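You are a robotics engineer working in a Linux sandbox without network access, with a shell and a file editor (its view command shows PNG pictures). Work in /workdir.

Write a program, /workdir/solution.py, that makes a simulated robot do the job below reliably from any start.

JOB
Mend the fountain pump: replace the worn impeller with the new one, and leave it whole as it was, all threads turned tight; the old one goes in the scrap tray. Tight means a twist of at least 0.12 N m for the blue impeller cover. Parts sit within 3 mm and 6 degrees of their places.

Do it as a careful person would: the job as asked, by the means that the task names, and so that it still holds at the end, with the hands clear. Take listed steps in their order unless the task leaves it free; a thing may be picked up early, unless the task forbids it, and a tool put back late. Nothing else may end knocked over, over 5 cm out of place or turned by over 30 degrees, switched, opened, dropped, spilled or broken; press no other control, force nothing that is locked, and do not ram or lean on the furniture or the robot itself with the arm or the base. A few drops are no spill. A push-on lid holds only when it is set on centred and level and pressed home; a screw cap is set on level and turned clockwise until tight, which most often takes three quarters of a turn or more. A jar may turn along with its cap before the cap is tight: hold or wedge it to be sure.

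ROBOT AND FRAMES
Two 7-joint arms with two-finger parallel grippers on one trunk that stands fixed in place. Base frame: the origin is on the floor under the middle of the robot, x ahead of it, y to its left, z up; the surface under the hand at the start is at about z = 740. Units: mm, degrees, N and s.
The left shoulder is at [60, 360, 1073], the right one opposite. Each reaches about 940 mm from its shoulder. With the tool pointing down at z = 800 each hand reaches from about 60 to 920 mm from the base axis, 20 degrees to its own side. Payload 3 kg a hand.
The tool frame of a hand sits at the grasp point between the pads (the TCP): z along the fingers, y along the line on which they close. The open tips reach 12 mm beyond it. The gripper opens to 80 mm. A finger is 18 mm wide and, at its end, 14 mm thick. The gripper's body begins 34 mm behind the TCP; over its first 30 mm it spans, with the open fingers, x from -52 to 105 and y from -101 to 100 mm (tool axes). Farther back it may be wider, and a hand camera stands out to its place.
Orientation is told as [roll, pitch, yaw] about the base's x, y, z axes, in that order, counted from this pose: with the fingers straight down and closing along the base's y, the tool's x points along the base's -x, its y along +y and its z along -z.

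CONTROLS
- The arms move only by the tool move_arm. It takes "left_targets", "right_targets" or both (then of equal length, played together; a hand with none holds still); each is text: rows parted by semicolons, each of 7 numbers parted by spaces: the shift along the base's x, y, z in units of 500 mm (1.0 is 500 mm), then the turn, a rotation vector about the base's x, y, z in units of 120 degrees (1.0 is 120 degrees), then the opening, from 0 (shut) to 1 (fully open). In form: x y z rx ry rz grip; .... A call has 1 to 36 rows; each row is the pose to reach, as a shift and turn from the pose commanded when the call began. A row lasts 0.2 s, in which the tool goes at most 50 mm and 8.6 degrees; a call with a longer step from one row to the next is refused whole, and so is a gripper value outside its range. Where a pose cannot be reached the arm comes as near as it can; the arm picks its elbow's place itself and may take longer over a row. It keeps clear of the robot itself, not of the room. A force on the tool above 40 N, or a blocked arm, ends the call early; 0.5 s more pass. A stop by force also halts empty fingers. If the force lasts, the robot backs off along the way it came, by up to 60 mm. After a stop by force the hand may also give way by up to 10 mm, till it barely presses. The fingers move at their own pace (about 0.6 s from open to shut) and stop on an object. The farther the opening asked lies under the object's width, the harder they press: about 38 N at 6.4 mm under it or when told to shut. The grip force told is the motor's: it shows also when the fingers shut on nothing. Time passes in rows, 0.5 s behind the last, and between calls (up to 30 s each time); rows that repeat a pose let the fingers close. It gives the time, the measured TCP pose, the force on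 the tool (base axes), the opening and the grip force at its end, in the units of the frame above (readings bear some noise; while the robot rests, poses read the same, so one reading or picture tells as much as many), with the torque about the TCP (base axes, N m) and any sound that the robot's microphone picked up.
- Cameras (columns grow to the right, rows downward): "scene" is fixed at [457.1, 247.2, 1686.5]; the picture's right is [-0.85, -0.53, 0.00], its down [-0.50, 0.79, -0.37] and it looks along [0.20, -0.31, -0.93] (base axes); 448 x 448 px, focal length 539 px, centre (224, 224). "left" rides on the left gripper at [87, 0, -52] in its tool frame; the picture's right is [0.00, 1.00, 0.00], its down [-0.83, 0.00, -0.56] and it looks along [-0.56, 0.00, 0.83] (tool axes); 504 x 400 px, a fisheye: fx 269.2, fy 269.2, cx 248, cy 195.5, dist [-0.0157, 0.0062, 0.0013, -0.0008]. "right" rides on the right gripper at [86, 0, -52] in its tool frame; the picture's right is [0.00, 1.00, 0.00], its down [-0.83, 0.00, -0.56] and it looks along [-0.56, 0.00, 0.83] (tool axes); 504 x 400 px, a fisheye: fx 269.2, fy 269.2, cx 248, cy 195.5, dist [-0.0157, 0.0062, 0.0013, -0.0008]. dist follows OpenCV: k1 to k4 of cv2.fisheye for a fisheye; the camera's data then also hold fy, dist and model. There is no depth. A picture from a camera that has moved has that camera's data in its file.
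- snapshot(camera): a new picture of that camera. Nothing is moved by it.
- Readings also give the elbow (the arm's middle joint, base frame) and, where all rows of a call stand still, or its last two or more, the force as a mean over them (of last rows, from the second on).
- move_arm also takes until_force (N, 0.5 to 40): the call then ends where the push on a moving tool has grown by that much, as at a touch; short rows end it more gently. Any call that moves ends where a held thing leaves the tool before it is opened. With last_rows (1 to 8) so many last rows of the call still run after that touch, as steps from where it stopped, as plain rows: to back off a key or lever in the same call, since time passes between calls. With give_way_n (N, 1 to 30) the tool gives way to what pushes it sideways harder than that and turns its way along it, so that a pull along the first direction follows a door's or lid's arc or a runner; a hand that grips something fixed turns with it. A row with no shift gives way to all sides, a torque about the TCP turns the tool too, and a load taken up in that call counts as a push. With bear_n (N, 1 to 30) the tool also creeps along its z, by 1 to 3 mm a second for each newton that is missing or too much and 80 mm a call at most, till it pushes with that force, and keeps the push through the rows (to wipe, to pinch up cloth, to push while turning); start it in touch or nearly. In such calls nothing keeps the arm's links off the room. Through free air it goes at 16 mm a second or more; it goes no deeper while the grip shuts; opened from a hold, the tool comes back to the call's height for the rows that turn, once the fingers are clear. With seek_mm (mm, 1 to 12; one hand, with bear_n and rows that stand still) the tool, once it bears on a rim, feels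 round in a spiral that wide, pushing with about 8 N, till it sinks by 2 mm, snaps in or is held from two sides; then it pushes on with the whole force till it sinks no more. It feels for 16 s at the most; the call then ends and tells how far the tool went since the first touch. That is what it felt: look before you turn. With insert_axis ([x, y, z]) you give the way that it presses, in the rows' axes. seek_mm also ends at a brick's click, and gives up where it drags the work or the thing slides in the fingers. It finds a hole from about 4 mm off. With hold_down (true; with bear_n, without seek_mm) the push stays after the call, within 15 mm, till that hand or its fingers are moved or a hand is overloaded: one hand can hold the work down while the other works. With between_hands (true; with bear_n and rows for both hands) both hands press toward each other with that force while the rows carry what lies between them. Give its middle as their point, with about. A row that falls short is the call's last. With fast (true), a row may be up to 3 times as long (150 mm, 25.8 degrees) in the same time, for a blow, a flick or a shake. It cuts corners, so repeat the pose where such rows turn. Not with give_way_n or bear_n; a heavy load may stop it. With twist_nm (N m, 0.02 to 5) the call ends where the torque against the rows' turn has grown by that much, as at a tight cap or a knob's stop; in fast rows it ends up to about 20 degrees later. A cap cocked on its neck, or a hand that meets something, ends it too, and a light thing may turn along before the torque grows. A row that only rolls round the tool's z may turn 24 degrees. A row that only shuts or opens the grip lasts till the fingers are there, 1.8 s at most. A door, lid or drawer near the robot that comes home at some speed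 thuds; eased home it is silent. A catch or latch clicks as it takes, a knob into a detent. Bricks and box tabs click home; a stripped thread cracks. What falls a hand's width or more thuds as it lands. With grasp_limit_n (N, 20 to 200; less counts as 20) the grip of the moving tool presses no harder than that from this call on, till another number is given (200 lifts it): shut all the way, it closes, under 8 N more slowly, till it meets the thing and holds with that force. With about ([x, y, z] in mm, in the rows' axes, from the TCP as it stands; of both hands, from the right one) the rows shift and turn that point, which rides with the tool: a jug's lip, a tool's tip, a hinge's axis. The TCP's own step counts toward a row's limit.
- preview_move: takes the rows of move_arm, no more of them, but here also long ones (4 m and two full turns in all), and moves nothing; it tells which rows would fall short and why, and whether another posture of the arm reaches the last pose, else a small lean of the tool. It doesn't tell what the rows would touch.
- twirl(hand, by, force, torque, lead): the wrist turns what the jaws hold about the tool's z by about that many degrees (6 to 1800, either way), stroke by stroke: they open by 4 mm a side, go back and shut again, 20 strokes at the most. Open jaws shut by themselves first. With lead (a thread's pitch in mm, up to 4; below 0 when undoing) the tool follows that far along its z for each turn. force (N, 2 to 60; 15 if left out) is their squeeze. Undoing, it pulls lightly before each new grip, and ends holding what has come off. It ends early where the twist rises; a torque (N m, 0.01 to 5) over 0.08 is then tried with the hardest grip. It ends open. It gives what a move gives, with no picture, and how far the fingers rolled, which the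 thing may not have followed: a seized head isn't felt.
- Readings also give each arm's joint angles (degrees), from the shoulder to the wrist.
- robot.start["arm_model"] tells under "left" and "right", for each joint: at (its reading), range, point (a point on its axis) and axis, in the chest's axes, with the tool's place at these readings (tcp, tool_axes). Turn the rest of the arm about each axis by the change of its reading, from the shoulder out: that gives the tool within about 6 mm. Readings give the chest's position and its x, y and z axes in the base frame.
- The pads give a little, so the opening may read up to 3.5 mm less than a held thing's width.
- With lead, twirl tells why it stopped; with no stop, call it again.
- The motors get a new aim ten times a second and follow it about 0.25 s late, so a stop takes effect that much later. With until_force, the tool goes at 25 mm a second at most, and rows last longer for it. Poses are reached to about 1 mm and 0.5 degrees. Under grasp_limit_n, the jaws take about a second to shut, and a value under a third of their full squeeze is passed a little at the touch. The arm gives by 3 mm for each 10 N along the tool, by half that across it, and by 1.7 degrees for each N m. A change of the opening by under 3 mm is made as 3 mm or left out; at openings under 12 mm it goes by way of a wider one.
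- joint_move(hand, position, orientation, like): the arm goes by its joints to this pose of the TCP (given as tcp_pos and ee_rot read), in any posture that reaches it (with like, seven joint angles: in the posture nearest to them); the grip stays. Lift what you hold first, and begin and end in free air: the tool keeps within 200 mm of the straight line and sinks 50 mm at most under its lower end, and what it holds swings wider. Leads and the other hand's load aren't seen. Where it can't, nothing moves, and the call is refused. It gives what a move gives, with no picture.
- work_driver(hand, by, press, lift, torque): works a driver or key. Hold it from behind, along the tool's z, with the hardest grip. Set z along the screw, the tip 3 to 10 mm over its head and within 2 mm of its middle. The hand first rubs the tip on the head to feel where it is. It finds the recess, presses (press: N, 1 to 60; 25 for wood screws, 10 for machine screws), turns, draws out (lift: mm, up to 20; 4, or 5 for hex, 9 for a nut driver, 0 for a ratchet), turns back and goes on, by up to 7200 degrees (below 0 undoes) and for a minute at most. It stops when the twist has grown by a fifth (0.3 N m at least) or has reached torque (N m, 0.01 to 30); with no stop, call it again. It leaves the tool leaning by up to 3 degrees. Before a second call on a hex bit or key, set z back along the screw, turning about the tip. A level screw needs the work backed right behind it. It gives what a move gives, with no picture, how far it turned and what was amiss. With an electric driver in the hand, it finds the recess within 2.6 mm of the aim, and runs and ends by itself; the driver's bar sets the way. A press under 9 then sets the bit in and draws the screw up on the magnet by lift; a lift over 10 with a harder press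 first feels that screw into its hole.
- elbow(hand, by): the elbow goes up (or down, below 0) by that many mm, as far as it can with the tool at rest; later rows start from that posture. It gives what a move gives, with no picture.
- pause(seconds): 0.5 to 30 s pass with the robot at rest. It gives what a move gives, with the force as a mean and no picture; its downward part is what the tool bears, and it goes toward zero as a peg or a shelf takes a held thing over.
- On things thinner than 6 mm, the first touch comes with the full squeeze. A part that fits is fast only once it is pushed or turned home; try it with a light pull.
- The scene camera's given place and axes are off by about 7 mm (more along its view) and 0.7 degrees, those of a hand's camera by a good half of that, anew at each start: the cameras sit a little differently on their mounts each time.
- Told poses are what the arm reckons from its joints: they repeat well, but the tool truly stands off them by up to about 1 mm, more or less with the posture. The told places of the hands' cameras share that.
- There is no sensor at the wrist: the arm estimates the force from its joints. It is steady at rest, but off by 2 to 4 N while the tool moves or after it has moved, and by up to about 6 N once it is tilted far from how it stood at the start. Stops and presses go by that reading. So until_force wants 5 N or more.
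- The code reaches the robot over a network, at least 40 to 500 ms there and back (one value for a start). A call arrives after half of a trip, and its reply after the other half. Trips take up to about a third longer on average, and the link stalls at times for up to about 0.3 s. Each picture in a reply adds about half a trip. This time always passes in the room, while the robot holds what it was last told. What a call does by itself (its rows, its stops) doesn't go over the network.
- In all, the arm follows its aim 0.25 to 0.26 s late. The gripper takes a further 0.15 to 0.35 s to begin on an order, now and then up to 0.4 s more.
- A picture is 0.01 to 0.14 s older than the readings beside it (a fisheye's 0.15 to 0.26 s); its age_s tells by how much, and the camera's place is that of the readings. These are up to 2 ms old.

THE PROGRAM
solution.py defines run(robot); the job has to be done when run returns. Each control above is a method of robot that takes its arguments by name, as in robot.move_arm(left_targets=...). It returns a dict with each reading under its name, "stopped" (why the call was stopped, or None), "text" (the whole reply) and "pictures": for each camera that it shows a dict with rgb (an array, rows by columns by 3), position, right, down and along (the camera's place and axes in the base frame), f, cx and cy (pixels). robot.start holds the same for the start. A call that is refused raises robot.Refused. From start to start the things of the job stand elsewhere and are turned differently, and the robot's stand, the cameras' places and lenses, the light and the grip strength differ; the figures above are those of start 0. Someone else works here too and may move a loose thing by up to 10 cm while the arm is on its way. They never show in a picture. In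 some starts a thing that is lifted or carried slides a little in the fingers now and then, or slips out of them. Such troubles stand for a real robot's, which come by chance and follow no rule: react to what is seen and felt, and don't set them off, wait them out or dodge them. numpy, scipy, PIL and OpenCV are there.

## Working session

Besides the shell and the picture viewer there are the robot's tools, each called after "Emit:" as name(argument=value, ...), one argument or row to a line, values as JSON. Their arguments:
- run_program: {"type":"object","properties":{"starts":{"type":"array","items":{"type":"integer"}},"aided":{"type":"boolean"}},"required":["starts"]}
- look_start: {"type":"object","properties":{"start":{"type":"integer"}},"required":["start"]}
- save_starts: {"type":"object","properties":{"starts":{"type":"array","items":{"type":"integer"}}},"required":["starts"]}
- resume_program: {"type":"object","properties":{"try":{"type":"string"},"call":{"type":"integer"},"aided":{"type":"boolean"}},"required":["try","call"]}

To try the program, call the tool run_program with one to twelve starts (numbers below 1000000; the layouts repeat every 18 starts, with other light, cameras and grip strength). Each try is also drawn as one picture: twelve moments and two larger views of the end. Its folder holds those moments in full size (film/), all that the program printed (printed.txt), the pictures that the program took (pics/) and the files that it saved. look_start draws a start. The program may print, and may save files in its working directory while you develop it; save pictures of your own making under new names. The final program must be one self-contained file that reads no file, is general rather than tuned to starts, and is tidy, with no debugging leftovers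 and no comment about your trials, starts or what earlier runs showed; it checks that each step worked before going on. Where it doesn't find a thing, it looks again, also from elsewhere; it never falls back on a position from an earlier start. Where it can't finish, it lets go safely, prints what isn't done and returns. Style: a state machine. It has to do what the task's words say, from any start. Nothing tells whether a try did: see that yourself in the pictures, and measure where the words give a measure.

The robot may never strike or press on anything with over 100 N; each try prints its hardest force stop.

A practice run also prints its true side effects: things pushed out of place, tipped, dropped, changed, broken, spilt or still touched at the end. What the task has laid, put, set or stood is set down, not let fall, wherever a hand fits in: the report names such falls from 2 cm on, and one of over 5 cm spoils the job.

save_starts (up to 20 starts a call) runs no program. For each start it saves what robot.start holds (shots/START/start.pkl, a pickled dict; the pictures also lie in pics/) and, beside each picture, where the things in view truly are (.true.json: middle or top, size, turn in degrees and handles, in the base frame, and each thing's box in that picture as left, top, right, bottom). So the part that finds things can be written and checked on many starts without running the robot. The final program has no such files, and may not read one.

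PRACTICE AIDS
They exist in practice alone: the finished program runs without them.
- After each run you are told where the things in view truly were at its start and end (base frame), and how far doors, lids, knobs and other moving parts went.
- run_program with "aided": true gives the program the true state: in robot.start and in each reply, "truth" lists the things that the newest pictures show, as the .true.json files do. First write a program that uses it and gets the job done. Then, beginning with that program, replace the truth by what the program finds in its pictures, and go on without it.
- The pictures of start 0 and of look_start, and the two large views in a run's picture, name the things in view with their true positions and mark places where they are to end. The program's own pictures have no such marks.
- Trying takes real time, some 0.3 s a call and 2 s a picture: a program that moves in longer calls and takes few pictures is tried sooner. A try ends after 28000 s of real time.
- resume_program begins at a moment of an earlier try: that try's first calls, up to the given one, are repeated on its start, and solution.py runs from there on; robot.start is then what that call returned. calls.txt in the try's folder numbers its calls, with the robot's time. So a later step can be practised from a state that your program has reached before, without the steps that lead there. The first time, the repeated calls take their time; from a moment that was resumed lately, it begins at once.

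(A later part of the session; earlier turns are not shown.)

View /workdir/view/hand0.png

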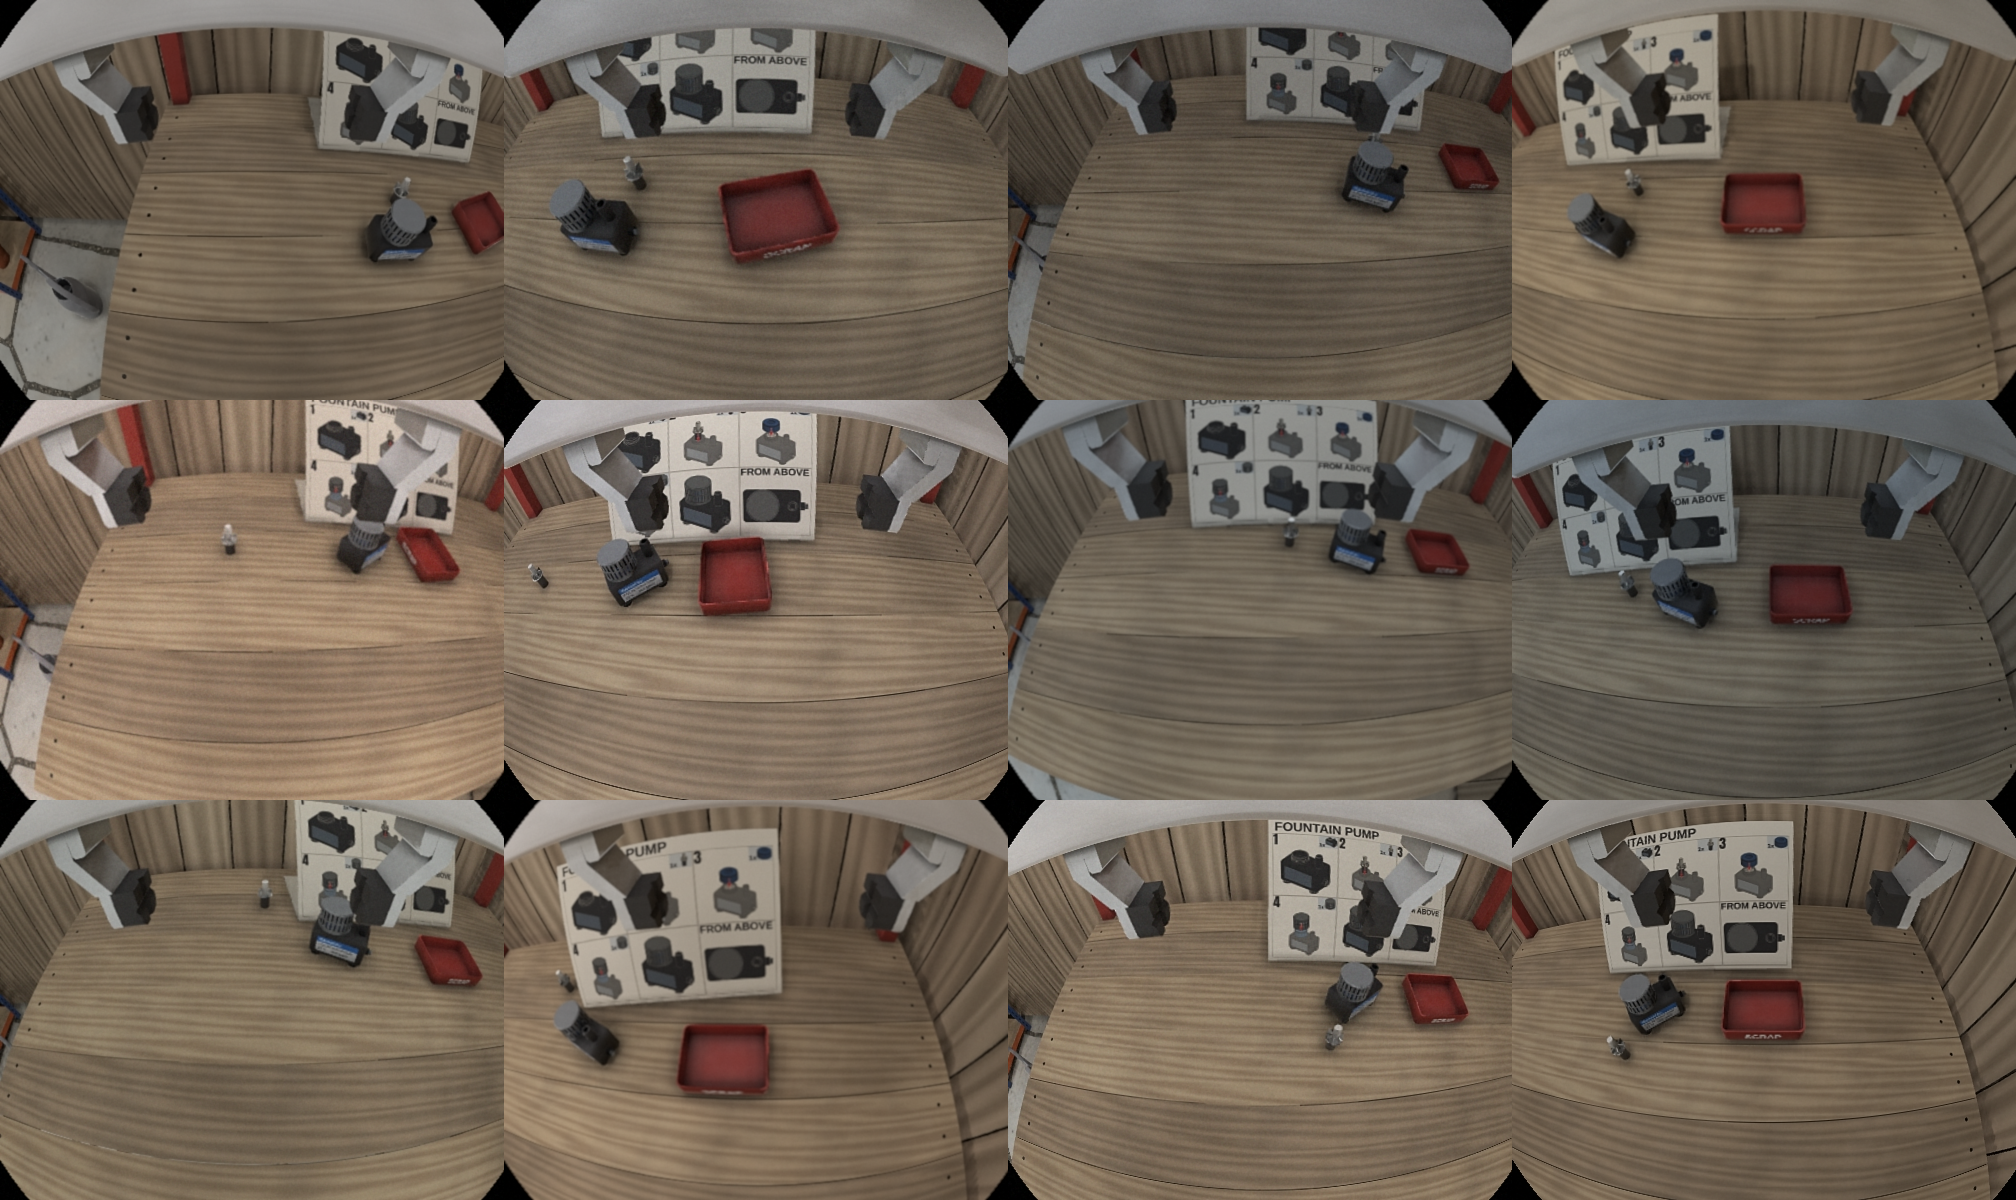

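```bash
cd /workdir; cat > tools/base.py <<'E'
import numpy as np, cv2
from scipy.spatial.transform import Rotation as Rot
R0=np.diag([-1.,1.,-1.])
def rpy2R(r): return Rot.from_euler('xyz',r,degrees=True).as_matrix()@R0
def R2rpy(R): return Rot.from_matrix(R@R0).as_euler('xyz',degrees=True)
class Bot:
    def __init__(s,robot):
        s.r=robot; s.last=robot.start; s.truth={}
        s.p={};s.R={};s.g={}
        for h in('left','right'):
            s.sync(h); s.g[h]=min(1,s.last[h+'_grip_width']/80)
        s.note(robot.start)
    def sync(s,h):
        s.p[h]=np.array(s.last[h+'_tcp_pos'],float); s.R[h]=rpy2R(s.last[h+'_ee_rot'])
    def note(s,r):
        if 'left_tcp_pos' in r: s.last=r
        tr=r.get('truth') or []
        if isinstance(tr,dict): tr=tr.get('things',[])
        for t in tr:
            if 'centre' in t: s.truth[t['name']]=t
        return r
    def show(s,h,tag=''):
        r=s.last
        print(tag,h,'t',r['t'],'p',r[h+'_tcp_pos'],'rot',r[h+'_ee_rot'],'F',r[h+'_contact_force'],'T',r[h+'_torque'],'w',r[h+'_grip_width'],'gf',r[h+'_grip_force'],'stop',r['stopped'])
    def tr(s,*names):
        for n,t in s.truth.items():
            if not names or any(k in n for k in names): print('   TRUE',n,t['centre'],t['size'],t['yaw'],t['tilt'],t['foot_top_z'])
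    def go(s,h,p=None,R=None,g=None,step=40,astep=8,hold=0,**kw):
        p=s.p[h] if p is None else np.array(p,float)
        if R is None: R=s.R[h]
        elif np.size(R)==3: R=rpy2R(R)
        if g is not None: s.g[h]=g
        while True:
            d=p-s.p[h]; rv=Rot.from_matrix(R@s.R[h].T).as_rotvec(degrees=True)
            n=max(1,int(np.ceil(np.linalg.norm(d)/step)),int(np.ceil(np.linalg.norm(rv)/astep)))
            m=min(n,36-hold)
            rows=[list(d*k/n/500)+list(rv*k/n/120)+[s.g[h]] for k in list(range(1,m+1))+[m]*hold]
            txt='; '.join(' '.join('%.6f'%v for v in r) for r in rows)
            r=s.note(s.r.move_arm(**{h+'_targets':txt},**kw))
            if r['stopped'] or any(k in kw for k in('bear_n','give_way_n')):
                s.sync(h); return r
            s.p[h]=s.p[h]+d*m/n; s.R[h]=Rot.from_rotvec(rv*m/n,degrees=True).as_matrix()@s.R[h]
            if m==n: return r
    def snap(s,c):
        return s.note(s.r.snapshot(camera=c))['pictures'][c]
    def look(s,h,target,dist,az,el):
        """camera at azimuth az (direction of view) and looking down by el"""
        R=rpy2R([0,el-55.7,az])
        cam=np.array([87,0,-52.]); al=np.array([-.5635,0,.8261])
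        p=np.array(target)-R@al*dist-R@cam
        return p,R
E
cat tools/base.py > solution.py; cat >> solution.py <<'E'
def run(robot):
    b=Bot(robot)
    print(robot.start.keys()); print(type(robot.start['truth']), robot.start['truth'])
    print([a for a in dir(robot) if not a.startswith('_')])
    T=b.truth
    L=np.array(T['leaflet']['centre'])
    h='right'
    for dy,dz in [(-120,50),(0,50),(120,50),(120,-50),(0,-50),(-120,-50)]:
        p,R=b.look(h,L+[-20+dz*0.55,dy,dz+10],210,0,35)
        r=b.go(h,p,R,hold=2); b.show(h); print(r['pictures'].keys())
    print(r['text'])
    b.go(h,[550,-200,1050],[0,0,0])
    h='left'
    C=np.array(T['grey strainer cage']['centre'])
    for az,el,d in [(0,56,190),(0,40,190),(-60,35,190),(-60,80,170)]:
        p,R=b.look(h,C+[0,0,-10],d,az,el)
        r=b.go(h,p,R,hold=2); b.show(h)
    C=np.array(T['new impeller']['centre'])
    for az,el,d in [(-45,70,170),(-45,50,160)]:
        p,R=b.look(h,C+[0,0,10],d,az,el)
        print(p)
        p[2]=max(p[2],870)
        r=b.go(h,p,R,hold=2); b.show(h)
    b.tr()
E
```

```text
(no output)
```

Emit:
run_program(
  starts=[0],
  aided=true,
)

```text
start 0: the program ran to its end; ended at 24 s after 13 calls; force stops 0; side effects: none; picture: runs/002_start0/film.png
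truly, at the start (base frame, mm): fountain pump middle [624.0, 87.0, 784.0], turned -93.0 degrees; new impeller middle [717.0, 59.0, 773.0], turned -88.0 degrees; blue impeller cover middle [625.0, 109.0, 810.0], turned -93.0 degrees; grey strainer cage middle [625.0, 109.0, 819.0], turned -93.0 degrees; scrap tray top [655.0, -156.0, 744.0], turned -77.0 degrees; scrap tray middle [655.0, -156.0, 757.0], turned -77.0 degrees; leaflet middle [938.0, -19.0, 873.0], turned -91.0 degrees
truly, at the end (base frame, mm): fountain pump middle [624.0, 87.0, 784.0], turned -93.0 degrees; new impeller middle [717.0, 59.0, 773.0], turned -88.0 degrees; blue impeller cover middle [625.0, 109.0, 810.0], turned -93.0 degrees; grey strainer cage middle [625.0, 109.0, 819.0], turned -93.0 degrees; scrap tray top [655.0, -156.0, 744.0], turned -77.0 degrees; leaflet middle [938.0, -19.0, 873.0], turned -91.0 degrees; scrap tray middle [655.0, -156.0, 757.0], turned -77.0 degrees
 0.05] w 80.0 gf 0.0 stop None
dict_keys([])
 right t 8.3 p [815.8, -195.0, 934.9] rot [0.2, -20.8, -0.2] F [-1.0, -1.7, 0.5] T [0.27, 0.01, 0.12] w 80.0 gf 0.1 stop None
dict_keys([])
 right t 9.8 p [815.8, -315.1, 935.4] rot [0.1, -20.7, -0.1] F [-1.4, -0.2, 1.2] T [0.09, -0.03, 0.02] w 80.0 gf 0.0 stop None
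dict_keys([])
t: 9.8
left_tcp_pos: [535.4, 325.1, 1064.2]
left_ee_rot: [0.0, -0.1, 0.1]
left_contact_force: [0.0, 0.0, -0.4]
left_mean force: [0.19, 0.02, -0.53]
left_torque: [-0.11, -0.15, -0.05]
left_grip_width: 80.0
left_grip_force: 0.1
left_joint angles: [0.5, -11.7, 3.5, 132.8, 0.9, 58.7, 3.6]
left_elbow: [77.0, 355.0, 1399.1]
right_tcp_pos: [815.8, -315.1, 935.4]
right_ee_rot: [0.1, -20.7, -0.1]
right_contact_force: [-1.4, -0.2, 1.2]
right_mean force: [-1.2, -0.89, 1.07]
right_torque: [0.09, -0.03, 0.02]
right_grip_width: 80.0
right_grip_force: 0.0
right_joint angles: [7.4, 36.3, -4.5, 93.4, 2.5, 29.7, 2.5]
right_elbow: [311.9, -333.9, 1279.1]
right joints allow a turn about the tool's z of: [140.0, -240.0]
chest position: [0.0, -0.2, 1073.0]
chest axes: [[1.0, -0.0001, 0.0], [0.0001, 1.0, 0.0], [0.0, 0.0, 1.0]]
 left t 14.4 p [605.5, 108.8, 914.4] rot [-0.1, 0.5, 0.1] F [-0.3, -0.4, -1.2] T [0.03, -0.07, -0.06] w 80.0 gf 0.1 stop None
 left t 15.9 p [577.1, 108.7, 904.5] rot [0.0, -15.7, -0.1] F [1.7, -0.6, 0.9] T [0.09, 0.38, 0.08] w 80.0 gf 0.0 stop None
 left t 18.5 p [597.2, 157.3, 900.5] rot [-0.1, -20.9, -59.9] F [0.7, -0.4, -1.1] T [0.1, 0.04, -0.07] w 80.0 gf 0.0 stop None
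 left t 20.7 p [639.0, 84.1, 893.3] rot [-0.2, 24.3, -59.8] F [-0.3, 0.0, -0.9] T [0.04, 0.05, 0.02] w 80.0 gf 0.0 stop None
[726.41962281  49.58037719 870.86920056]
 left t 22.2 p [726.6, 49.4, 870.7] rot [-0.1, 14.5, -44.9] F [-0.1, 0.0, -0.5] T [0.07, -0.04, -0.1] w 80.0 gf 0.0 stop None
[709.14585678  66.85414322 862.46572497]
 left t 23.8 p [709.3, 66.4, 869.9] rot [-0.2, -5.6, -45.0] F [0.6, -0.4, 0.0] T [0.11, -0.19, 0.09] w 80.0 gf 0.0 stop None
   TRUE fountain pump [624.0, 87.0, 784.0] [113.0, 58.0, 88.0] -93.0 0 [740.0, 828.0]
   TRUE new impeller [717.0, 59.0, 773.0] [30.0, 30.0, 66.0] -88.0 0 [740.0, 806.0]
   TRUE blue impeller cover [625.0, 109.0, 810.0] [48.0, 48.0, 24.0] -93.0 0 [798.0, 822.0]
   TRUE grey strainer cage [625.0, 109.0, 819.0] [58.0, 58.0, 42.0] -93.0 0 [798.0, 840.0]
   TRUE scrap tray [655.0, -156.0, 757.0] [140.0, 110.0, 34.0] -77.0 0 [740.0, 774.0]
   TRUE leaflet [938.0, -19.0, 873.0] [420.0, 193.0, 265.0] -91.0 0 [740.0, 1005.0]
```

```bash
cd /workdir; ls -R runs/002_start0 | head -30; head -c 2500 runs/002_start0/printed.txt; cat runs/002_start0/calls.txt | cut -c1-200; sed -i 's/r=b.go(h,p,R,hold=2); b.show(h)/r=b.go(h,p,R,hold=2); b.snap(h); b.show(h)/' solution.py
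```

```text
runs/002_start0:
calls.txt
film
film.png
pics
printed.txt
solution.py

runs/002_start0/film:
00_0s.png
01_0s.png
02_7s.png
03_7s.png
04_12s.png
05_12s.png
06_18s.png
07_18s.png
08_24s.png
09_24s.png
10_24s.png
11_24s.png

runs/002_start0/pics:
000_left.json
000_left.png
000_right.json
000_right.png
000_scene.json
000_scene.png
dict_keys(['stopped', 'text', 't', 'left_tcp_pos', 'left_ee_rot', 'left_contact_force', 'left_torque', 'left_grip_width', 'left_grip_force', 'left_joint angles', 'left_elbow', 'right_tcp_pos', 'right_ee_rot', 'right_contact_force', 'right_torque', 'right_grip_width', 'right_grip_force', 'right_joint angles', 'right_elbow', 'chest position', 'chest axes', 'truth', 'pictures', 'arm_model'])
<class 'list'> [{'name': 'fountain pump', 'centre': [624.0, 87.0, 784.0], 'size': [113.0, 58.0, 88.0], 'yaw': -93.0, 'tilt': 0, 'foot_top_z': [740.0, 828.0]}, {'name': 'new impeller', 'centre': [717.0, 59.0, 773.0], 'size': [30.0, 30.0, 66.0], 'yaw': -88.0, 'tilt': 0, 'foot_top_z': [740.0, 806.0]}, {'name': 'blue impeller cover', 'centre': [625.0, 109.0, 810.0], 'size': [48.0, 48.0, 24.0], 'yaw': -93.0, 'tilt': 0, 'foot_top_z': [798.0, 822.0]}, {'name': 'grey strainer cage', 'centre': [625.0, 109.0, 819.0], 'size': [58.0, 58.0, 42.0], 'yaw': -93.0, 'tilt': 0, 'foot_top_z': [798.0, 840.0]}, {'name': 'scrap tray', 'top': [655.0, -156.0, 744.0], 'size': [128.0, 98.0], 'yaw': -77.0}, {'name': 'scrap tray', 'centre': [655.0, -156.0, 757.0], 'size': [140.0, 110.0, 34.0], 'yaw': -77.0, 'tilt': 0, 'foot_top_z': [740.0, 774.0]}, {'name': 'leaflet', 'centre': [938.0, -19.0, 873.0], 'size': [420.0, 193.0, 265.0], 'yaw': -91.0, 'tilt': 0, 'foot_top_z': [740.0, 1005.0]}]
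['Refused', 'start']
 right t 2.8 p [873.2, -139.6, 1035.6] rot [0.1, -20.7, -0.1] F [-0.8, -1.0, 0.2] T [0.21, 0.01, 0.02] w 80.0 gf 0.1 stop None
dict_keys([])
 right t 4.0 p [872.1, -77.1, 1035.0] rot [0.1, -20.7, -0.1] F [-0.5, -1.0, 0.9] T [0.16, 0.1, 0.1] w 80.0 gf 0.0 stop None
dict_keys([])
 right t 4.8 p [871.0, -75.3, 1035.1] rot [0.1, -20.8, -0.1] F [-0.5, -0.8, -0.1] T [0.11, 0.01, 0.05] w 80.0 gf 0.0 stop None
dict_keys([])
 right t 6.6 p [816.0, -74.8, 935.1] rot [0.1, -20.8, -0.2] F [-0.4, -0.7, 2.2] T [0.21, 0.09, 0.05] w 80.0 gf 0.0 stop None
dict_keys([])
 right t 8.3 p [815.8, -195.0, 934.9] rot [0.2, -20.8, -0.2] F [-1.0, -1.7, 0.5] T [0.27, 0.01, 0.12] w 80.0 gf 0.1 stop None
dict_keys([])
 right t 9.8 p [815.8, -315.1, 935.4] rot [0.1, -20.7, -0.1] F [-1.4, -0.2, 1.2] T [0.09, -0.03, 0.02] w 80.0 gf 0.0 stop None
dict_keys([])
t: 9.8
left_tcp_pos: [535.4, 325.1, 1064.2]
left_ee_rot: [0.0, -0.1, 0.1]
left_contact_force: [0.0, 0.0, -0.4]
left_mean force: [0.19, 0.02, -0.53]
left_torque: [-0.11, -0.15, -0.05]
left_grip_width: 80.0
left_grip_force: 0.1
left_joint angles: [0.5, -11.7, 3.5, 132.8, 0.9,1 2.8 s move_arm
2 4.0 s move_arm
3 4.8 s move_arm
4 6.6 s move_arm
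5 8.3 s move_arm
6 9.8 s move_arm
7 12.0 s move_arm
8 14.4 s move_arm
9 15.9 s move_arm
10 18.5 s move_arm
11 20.7 s move_arm
12 22.2 s move_arm
13 23.8 s move_arm
```

Emit:
run_program(
  starts=[0],
  aided=true,
)

```text
start 0: the program ran to its end; ended at 25 s after 25 calls; force stops 0; side effects: none; picture: runs/003_start0/film.png
truly, at the start (base frame, mm): fountain pump middle [624.0, 87.0, 784.0], turned -93.0 degrees; new impeller middle [717.0, 59.0, 773.0], turned -88.0 degrees; blue impeller cover middle [625.0, 109.0, 810.0], turned -93.0 degrees; grey strainer cage middle [625.0, 109.0, 819.0], turned -93.0 degrees; scrap tray top [655.0, -156.0, 744.0], turned -77.0 degrees; scrap tray middle [655.0, -156.0, 757.0], turned -77.0 degrees; leaflet middle [938.0, -19.0, 873.0], turned -91.0 degrees
truly, at the end (base frame, mm): fountain pump middle [624.0, 87.0, 784.0], turned -93.0 degrees; new impeller middle [717.0, 59.0, 773.0], turned -88.0 degrees; blue impeller cover middle [625.0, 109.0, 810.0], turned -93.0 degrees; grey strainer cage middle [625.0, 109.0, 819.0], turned -93.0 degrees; scrap tray top [655.0, -156.0, 744.0], turned -77.0 degrees; leaflet middle [938.0, -19.0, 873.0], turned -91.0 degrees; scrap tray middle [655.0, -156.0, 757.0], turned -77.0 degrees
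0.11] w 80.0 gf 0.1 stop None
dict_keys([])
 right t 8.4 p [816.0, -194.9, 934.5] rot [0.1, -20.7, 0.0] F [-1.2, -1.6, 0.6] T [0.36, -0.03, 0.1] w 80.0 gf 0.1 stop None
dict_keys([])
 right t 10.1 p [815.9, -315.0, 935.3] rot [0.1, -20.7, 0.0] F [-1.9, -0.7, 2.1] T [0.21, -0.13, 0.03] w 80.0 gf 0.1 stop None
dict_keys([])
t: 10.1
left_tcp_pos: [535.9, 324.9, 1063.9]
left_ee_rot: [0.0, -0.1, 0.1]
left_contact_force: [-0.5, -0.7, -0.3]
left_mean force: [-0.5, -0.92, -0.17]
left_torque: [0.04, -0.07, -0.06]
left_grip_width: 80.0
left_grip_force: 0.0
left_joint angles: [0.5, -11.6, 3.5, 132.8, 0.9, 58.7, 3.7]
left_elbow: [76.9, 355.0, 1398.9]
right_tcp_pos: [815.9, -315.0, 935.3]
right_ee_rot: [0.1, -20.7, 0.0]
right_contact_force: [-1.9, -0.7, 2.1]
right_mean force: [-1.26, -0.65, 1.44]
right_torque: [0.21, -0.13, 0.03]
right_grip_width: 80.0
right_grip_force: 0.1
right_joint angles: [7.0, 36.4, -4.0, 93.3, 2.0, 29.7, 2.6]
right_elbow: [311.9, -335.1, 1279.0]
right joints allow a turn about the tool's z of: [140.0, -240.0]
chest position: [0.0, -0.1, 1073.0]
chest axes: [[1.0, -0.0001, 0.0], [0.0001, 1.0, 0.0], [0.0, 0.0, 1.0]]
 left t 14.7 p [605.5, 108.1, 914.4] rot [-0.2, 0.4, 0.1] F [0.3, 0.4, -0.7] T [0.07, -0.03, -0.05] w 80.0 gf 0.1 stop None
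 left t 16.4 p [577.4, 109.4, 904.5] rot [0.0, -15.5, 0.1] F [1.4, -0.8, 0.3] T [0.03, 0.15, 0.12] w 80.0 gf 0.1 stop None
 left t 19.1 p [597.4, 157.5, 900.1] rot [0.0, -20.7, -60.0] F [0.9, -1.1, -1.0] T [0.12, 0.09, -0.08] w 80.0 gf 0.1 stop None
 left t 21.4 p [639.3, 83.8, 893.4] rot [-0.1, 24.3, -59.9] F [-0.2, -0.7, 0.0] T [-0.02, -0.06, -0.05] w 80.0 gf 0.2 stop None
[726.41962281  49.58037719 870.86920056]
 left t 23.0 p [726.7, 49.2, 870.9] rot [-0.1, 14.4, -44.8] F [-0.2, 0.0, -0.1] T [-0.12, -0.01, 0.1] w 80.0 gf 0.1 stop None
[709.14585678  66.85414322 862.46572497]
 left t 24.7 p [709.1, 66.6, 870.0] rot [0.1, -5.9, -44.9] F [0.4, -0.8, -0.7] T [0.27, 0.23, 0.03] w 80.0 gf 0.1 stop None
   TRUE fountain pump [624.0, 87.0, 784.0] [113.0, 58.0, 88.0] -93.0 0 [740.0, 828.0]
   TRUE new impeller [717.0, 59.0, 773.0] [30.0, 30.0, 66.0] -88.0 0 [740.0, 806.0]
   TRUE blue impeller cover [625.0, 109.0, 810.0] [48.0, 48.0, 24.0] -93.0 0 [798.0, 822.0]
   TRUE grey strainer cage [625.0, 109.0, 819.0] [58.0, 58.0, 42.0] -93.0 0 [798.0, 840.0]
   TRUE scrap tray [655.0, -156.0, 757.0] [140.0, 110.0, 34.0] -77.0 0 [740.0, 774.0]
   TRUE leaflet [938.0, -19.0, 873.0] [420.0, 193.0, 265.0] -91.0 0 [740.0, 1005.0]
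```

```bash
cd /workdir; ls runs/003_start0/pics; cat > tools/mont.py <<'E'
import sys,glob
from PIL import Image, ImageDraw
# usage: mont.py out cols scale [crop l,t,r,b] files...
out,cols,sc=sys.argv[1],int(sys.argv[2]),float(sys.argv[3]); a=sys.argv[4:]
crop=None
if ',' in a[0]: crop=tuple(map(int,a[0].split(','))); a=a[1:]
ims=[]
for f in a:
    im=Image.open(f).convert('RGB')
    if 'left' in f or 'right' in f: im=im.rotate(180)
    if crop: im=im.crop(crop)
    im=im.resize((int(im.width*sc),int(im.height*sc)),Image.BICUBIC)
    ImageDraw.Draw(im).text((3,3),'/'.join(f.split('/')[-3:]).replace('pics/',''),fill=(255,255,0))
    ims.append(im)
w=max(i.width for i in ims);h=max(i.height for i in ims)
W=Image.new('RGB',(w*cols,h*((len(ims)+cols-1)//cols)))
for i,im in enumerate(ims): W.paste(im,(w*(i%cols),h*(i//cols)))
W.save(out)
E
python3 tools/mont.py view/a.png 2 1.8 $(ls runs/003_start0/pics/*right.png | sed -n '2,5p'); python3 tools/mont.py view/b.png 3 2.6 130,80,380,330 $(ls runs/003_start0/pics/*left.png | tail -6)
```

```text
000_left.json
000_left.png
000_right.json
000_right.png
000_scene.json
000_scene.png
002_right.json
002_right.png
004_right.json
004_right.png
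006_right.json
006_right.png
009_right.json
009_right.png
011_right.json
011_right.png
013_right.json
013_right.png
017_left.json
017_left.png
019_left.json
019_left.png
022_left.json
022_left.png
024_left.json
024_left.png
026_left.json
026_left.png
029_left.json
029_left.png
```

View /workdir/view/a.png

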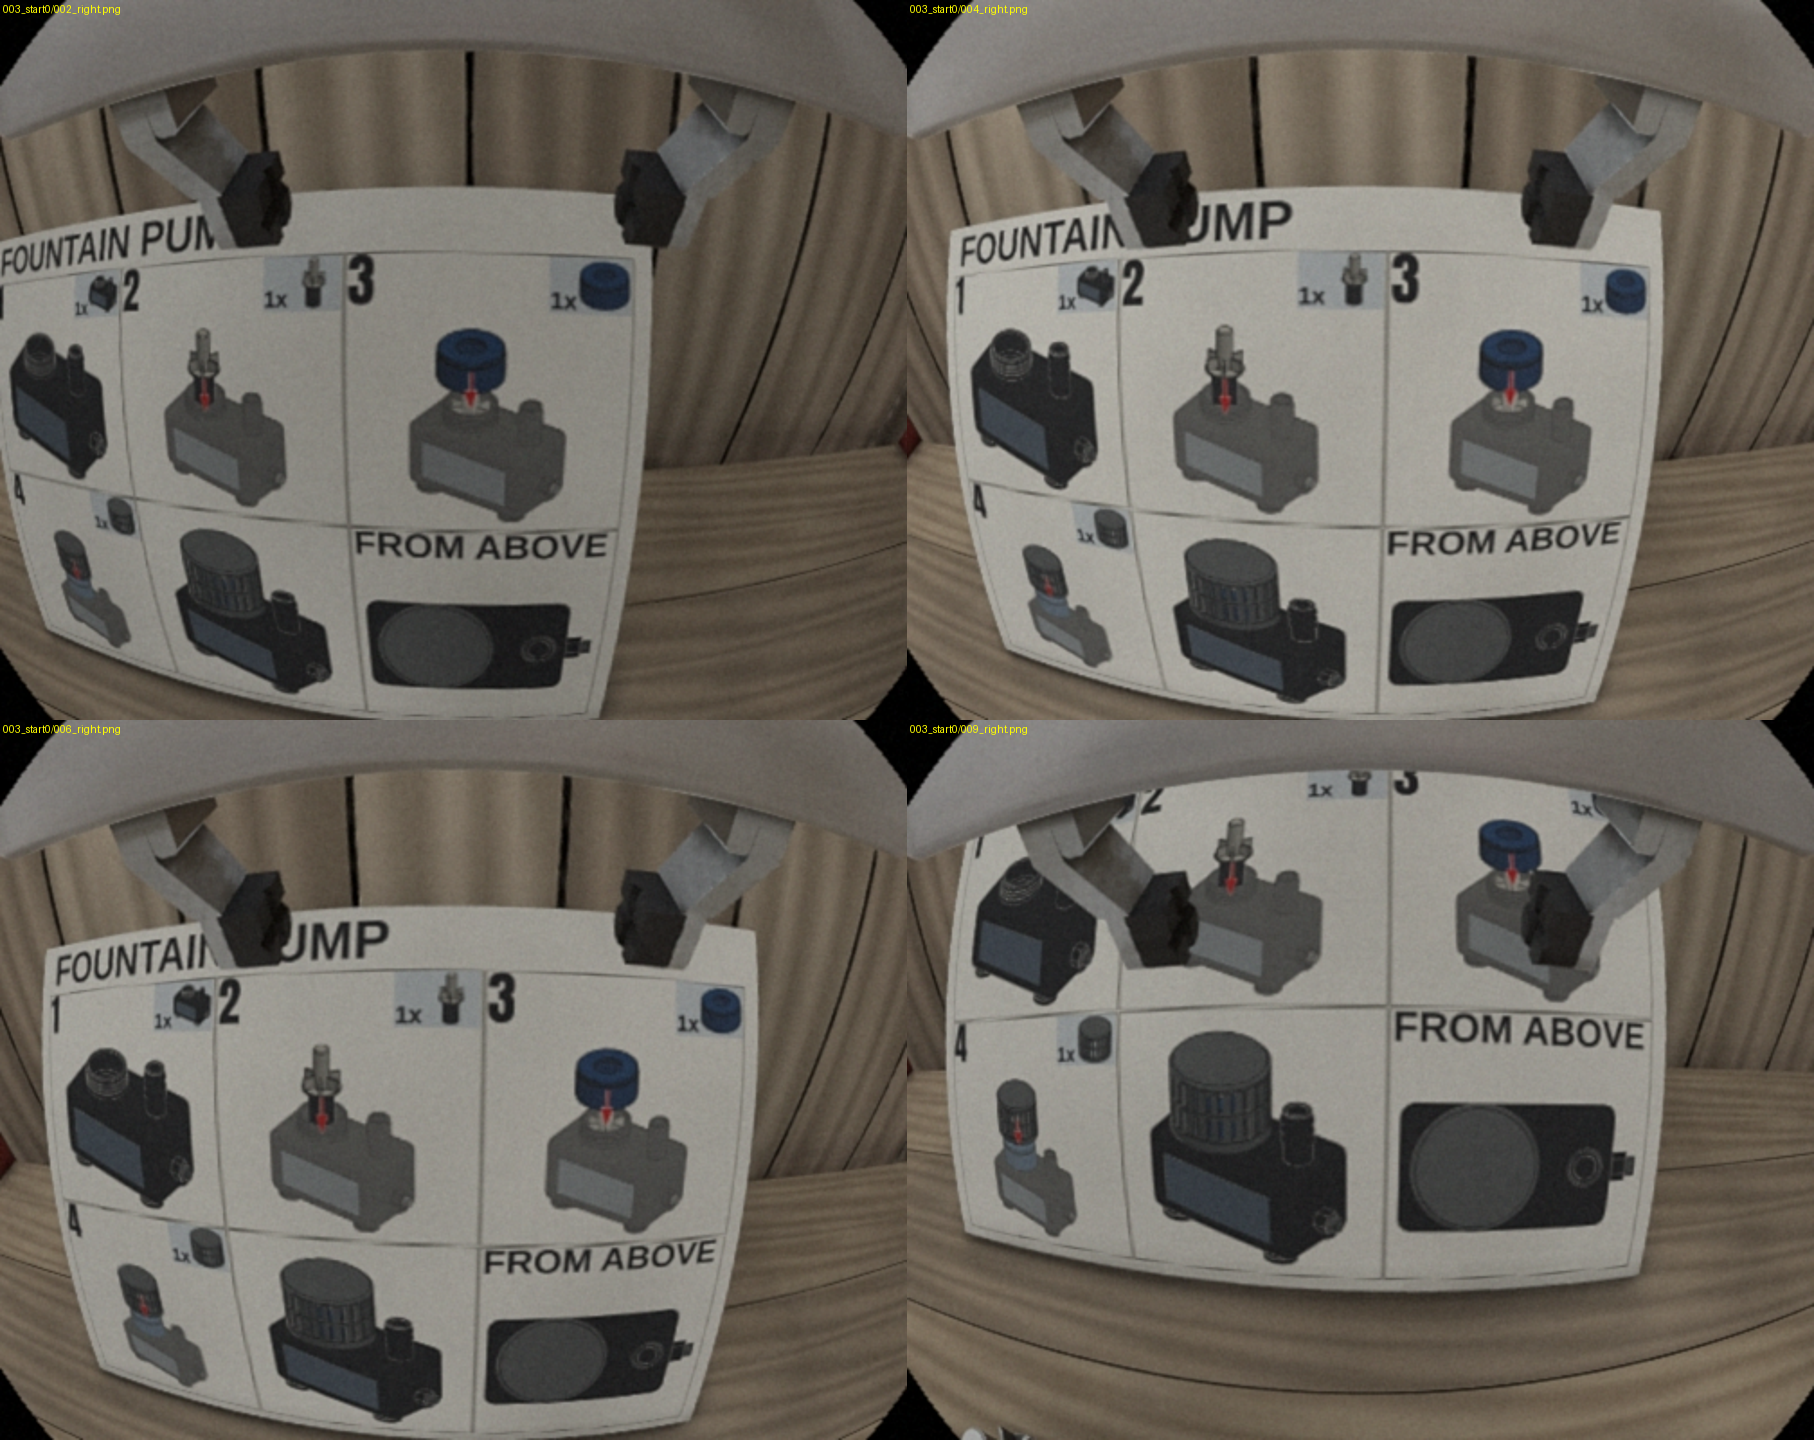

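View /workdir/view/b.png

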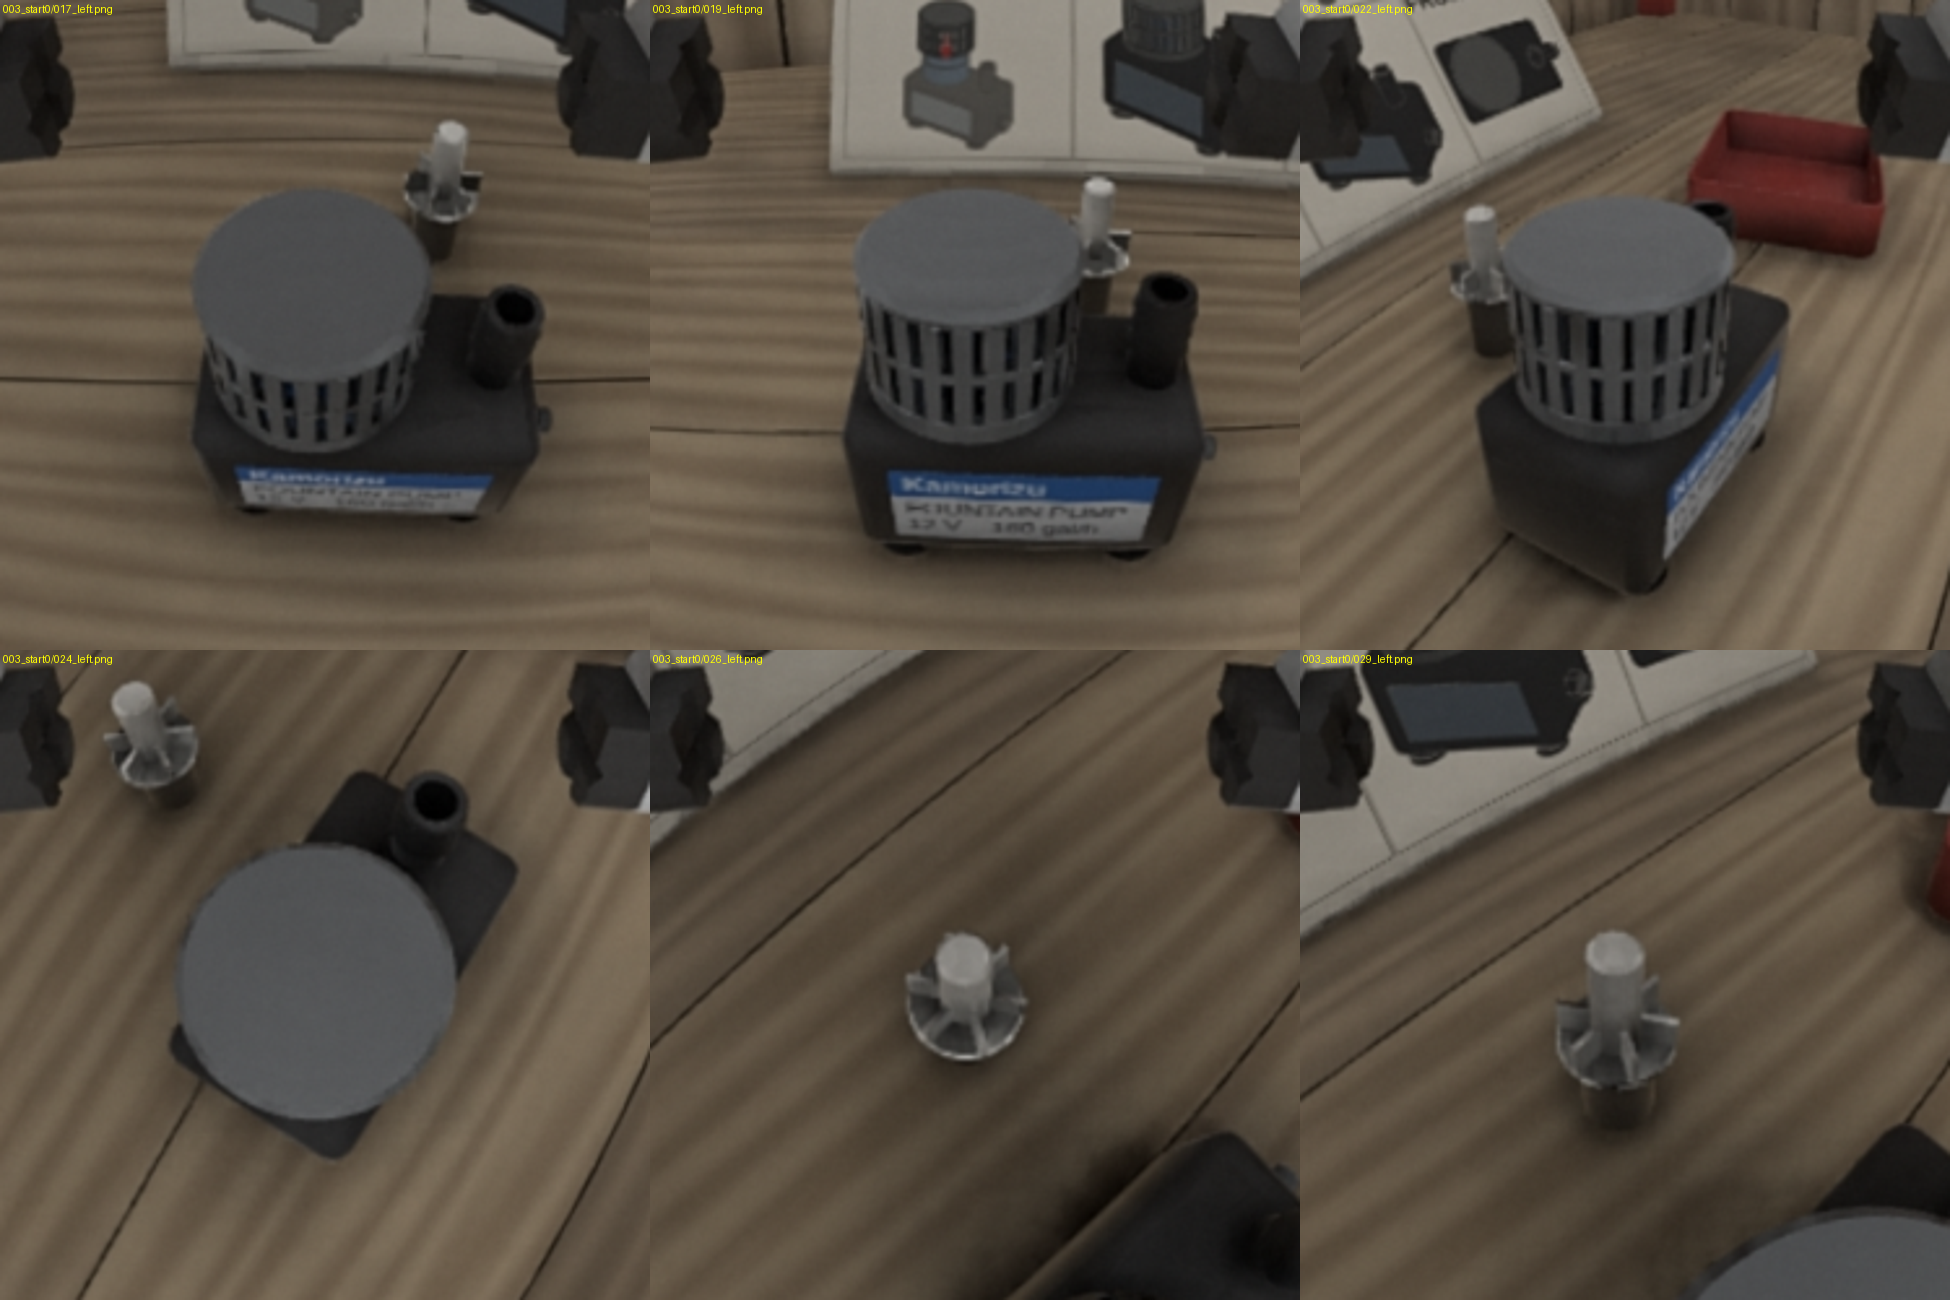

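```bash
cd /workdir; cat tools/base.py > solution.py; cat >> solution.py <<'E'
def run(robot):
    b=Bot(robot)
    T=b.truth
    h='left'
    b.go('right',[500,-300,1050])
    C=np.array(T['grey strainer cage']['centre']); yaw=T['fountain pump']['yaw']
    R=[0,0,yaw]
    b.go(h,[C[0],C[1],900],R,hold=1); b.snap(h)
    b.go(h,[C[0],C[1],826],step=15,hold=1); b.snap(h); b.show(h,'at cage')
    r=b.go(h,g=0,hold=4); b.show(h,'grip'); b.snap(h)
    for i in range(10):
        r=b.go(h,b.p[h]+[0,0,1.5],hold=2); b.show(h,'up')
        print([l for l in r['text'].split('\n') if 'sound' in l.lower() or 'hear' in l.lower()])
    b.snap(h); b.snap('scene'); b.tr('pump','cage')
    b.go(h,b.p[h]+[0,0,50],step=8,hold=2); b.show(h,'up')
    b.snap(h); b.snap('scene'); b.tr()
E
```

```text
(no output)
```

Emit:
run_program(
  starts=[0],
  aided=true,
)

```text
start 0: the program ran to its end; ended at 23 s after 22 calls; force stops 0; side effects: fp cage is still touched; picture: runs/004_start0/film.png
truly, at the start (base frame, mm): fountain pump middle [624.0, 87.0, 784.0], turned -93.0 degrees; new impeller middle [717.0, 59.0, 773.0], turned -88.0 degrees; blue impeller cover middle [625.0, 109.0, 810.0], turned -93.0 degrees; grey strainer cage middle [625.0, 109.0, 819.0], turned -93.0 degrees; scrap tray top [655.0, -156.0, 744.0], turned -77.0 degrees; scrap tray middle [655.0, -156.0, 757.0], turned -77.0 degrees; leaflet middle [938.0, -19.0, 873.0], turned -91.0 degrees
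truly, at the end (base frame, mm): fountain pump middle [624.0, 87.0, 849.0], turned -93.0 degrees; new impeller middle [717.0, 59.0, 773.0], turned -88.0 degrees; blue impeller cover middle [625.0, 109.0, 876.0], turned -93.0 degrees; grey strainer cage middle [625.0, 109.0, 885.0], turned -93.0 degrees; scrap tray top [655.0, -156.0, 744.0], turned -77.0 degrees; scrap tray middle [655.0, -156.0, 757.0], turned -77.0 degrees; leaflet middle [938.0, -19.0, 873.0], turned -91.0 degrees
at cage left t 6.6 p [624.9, 108.8, 825.5] rot [-0.1, 0.2, -93.0] F [0.4, -1.2, -0.1] T [0.23, 0.05, -0.06] w 80.0 gf 0.2 stop None
grip left t 8.7 p [625.2, 108.8, 825.6] rot [-0.2, 0.1, -93.0] F [0.4, -1.0, 0.1] T [0.2, 0.03, -0.07] w 57.8 gf 37.9 stop None
up left t 10.0 p [625.1, 108.9, 825.7] rot [-0.2, 0.2, -92.9] F [0.3, -1.1, -5.4] T [0.23, -0.01, -0.04] w 57.8 gf 37.8 stop None
[]
up left t 11.2 p [625.3, 109.0, 826.5] rot [-0.2, 0.3, -93.0] F [0.0, -1.1, -6.7] T [0.24, -0.03, -0.06] w 57.8 gf 38.2 stop None
[]
up left t 12.3 p [625.1, 109.2, 828.6] rot [-0.2, 0.3, -93.0] F [0.4, -0.9, -7.3] T [0.23, 0.05, -0.06] w 57.8 gf 38.7 stop None
[]
up left t 13.5 p [625.2, 109.0, 829.5] rot [-0.2, 0.3, -93.0] F [0.2, -1.0, -7.7] T [0.26, -0.04, -0.01] w 57.8 gf 37.3 stop None
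[]
up left t 14.7 p [625.1, 109.4, 831.4] rot [-0.2, 0.3, -93.0] F [-0.1, -0.6, -8.3] T [0.23, -0.08, 0.01] w 57.8 gf 38.4 stop None
[]
up left t 15.8 p [625.2, 109.4, 832.2] rot [-0.2, 0.3, -93.0] F [-0.1, -0.5, -8.3] T [0.17, -0.13, -0.05] w 57.8 gf 38.1 stop None
[]
up left t 17.0 p [625.8, 108.3, 834.2] rot [-0.2, 0.3, -93.0] F [0.5, -0.5, -8.2] T [0.08, -0.05, -0.01] w 57.8 gf 37.8 stop None
[]
up left t 18.2 p [625.5, 108.8, 835.5] rot [-0.2, 0.3, -93.0] F [0.4, -0.1, -8.3] T [0.08, -0.03, 0.02] w 57.8 gf 37.8 stop None
[]
up left t 19.3 p [625.4, 109.2, 837.8] rot [-0.2, 0.3, -93.0] F [0.1, -0.3, -9.1] T [0.21, -0.06, 0.03] w 57.8 gf 38.4 stop None
[]
up left t 20.5 p [625.4, 109.2, 838.4] rot [-0.2, 0.3, -93.0] F [0.1, -0.3, -8.8] T [0.19, 0.01, 0.0] w 57.8 gf 37.6 stop None
[]
   TRUE fountain pump [624.0, 88.0, 797.0] [113.0, 58.0, 88.0] -93.0 1 [752.0, 841.0]
   TRUE grey strainer cage [625.0, 110.0, 832.0] [58.0, 58.0, 42.0] -93.0 1 [811.0, 853.0]
up left t 23.1 p [625.2, 108.7, 890.9] rot [0.0, 0.0, -93.0] F [0.8, -0.2, -7.0] T [0.01, 0.11, 0.04] w 57.8 gf 38.6 stop None
   TRUE fountain pump [624.0, 87.0, 849.0] [113.0, 58.0, 88.0] -93.0 1 [804.0, 894.0]
   TRUE new impeller [717.0, 59.0, 773.0] [30.0, 30.0, 66.0] -88.0 0 [740.0, 806.0]
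   TRUE blue impeller cover [625.0, 109.0, 876.0] [48.0, 48.0, 24.0] -93.0 1 [863.0, 888.0]
   TRUE grey strainer cage [625.0, 109.0, 885.0] [58.0, 58.0, 42.0] -93.0 1 [863.0, 906.0]
   TRUE scrap tray [655.0, -156.0, 757.0] [140.0, 110.0, 34.0] -77.0 0 [740.0, 774.0]
   TRUE leaflet [938.0, -19.0, 873.0] [420.0, 193.0, 265.0] -91.0 0 [740.0, 1005.0]
```

```bash
cd /workdir; cat >> tools/base.py <<'E'
def tilted(yaw,a):
    """yaw, then lean the tool so that the fingers point towards the camera side by a"""
    return rpy2R([0,0,yaw])@Rot.from_euler('y',a,degrees=True).as_matrix()
def extra(r):
    keys=('left','right','chest','t:')
    return [l for l in r['text'].split('\n') if not l.startswith(keys)]
E
cat tools/base.py > solution.py; cat >> solution.py <<'E'
def run(robot):
    b=Bot(robot)
    T=b.truth
    h='left'
    C=np.array(T['grey strainer cage']['centre']); yaw=T['fountain pump']['yaw']
    u=np.array([np.cos(np.radians(yaw)),np.sin(np.radians(yaw)),0])
    R=tilted(yaw,68); print(R)
    P=np.array([C[0],C[1],775.])+u*52
    b.go('right',P-R[:,2]*60+[0,0,120],R,hold=1); b.show('right'); print(b.last['right_joint angles'])
    b.go('right',P-R[:,2]*60,hold=2); b.show('right'); b.snap('right'); b.snap('scene')
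    b.go('right',P,step=10,hold=1); b.show('right'); print(b.last['right_joint angles'])
    b.go('right',g=0,hold=4); b.show('right'); b.snap('right'); b.snap('scene');b.snap('left'); b.tr('pump')
    R=[0,0,yaw]
    b.go(h,[C[0],C[1],960],R,hold=1); b.snap(h); b.show(h)
    r=b.go(h,[C[0],C[1],826],step=15,hold=1); b.snap(h); b.snap('scene'); b.show(h,'at cage'); print(r['text'])
    r=b.go(h,g=0,hold=4); b.show(h,'grip'); b.snap(h)
    for i in range(12):
        r=b.go(h,b.p[h]+[0,0,1.5],hold=2); b.show(h,'up'); b.show('right'); print(extra(r))
    b.snap(h); b.snap('scene'); b.snap('right'); b.tr('pump','cage')
E
```

```text
(no output)
```

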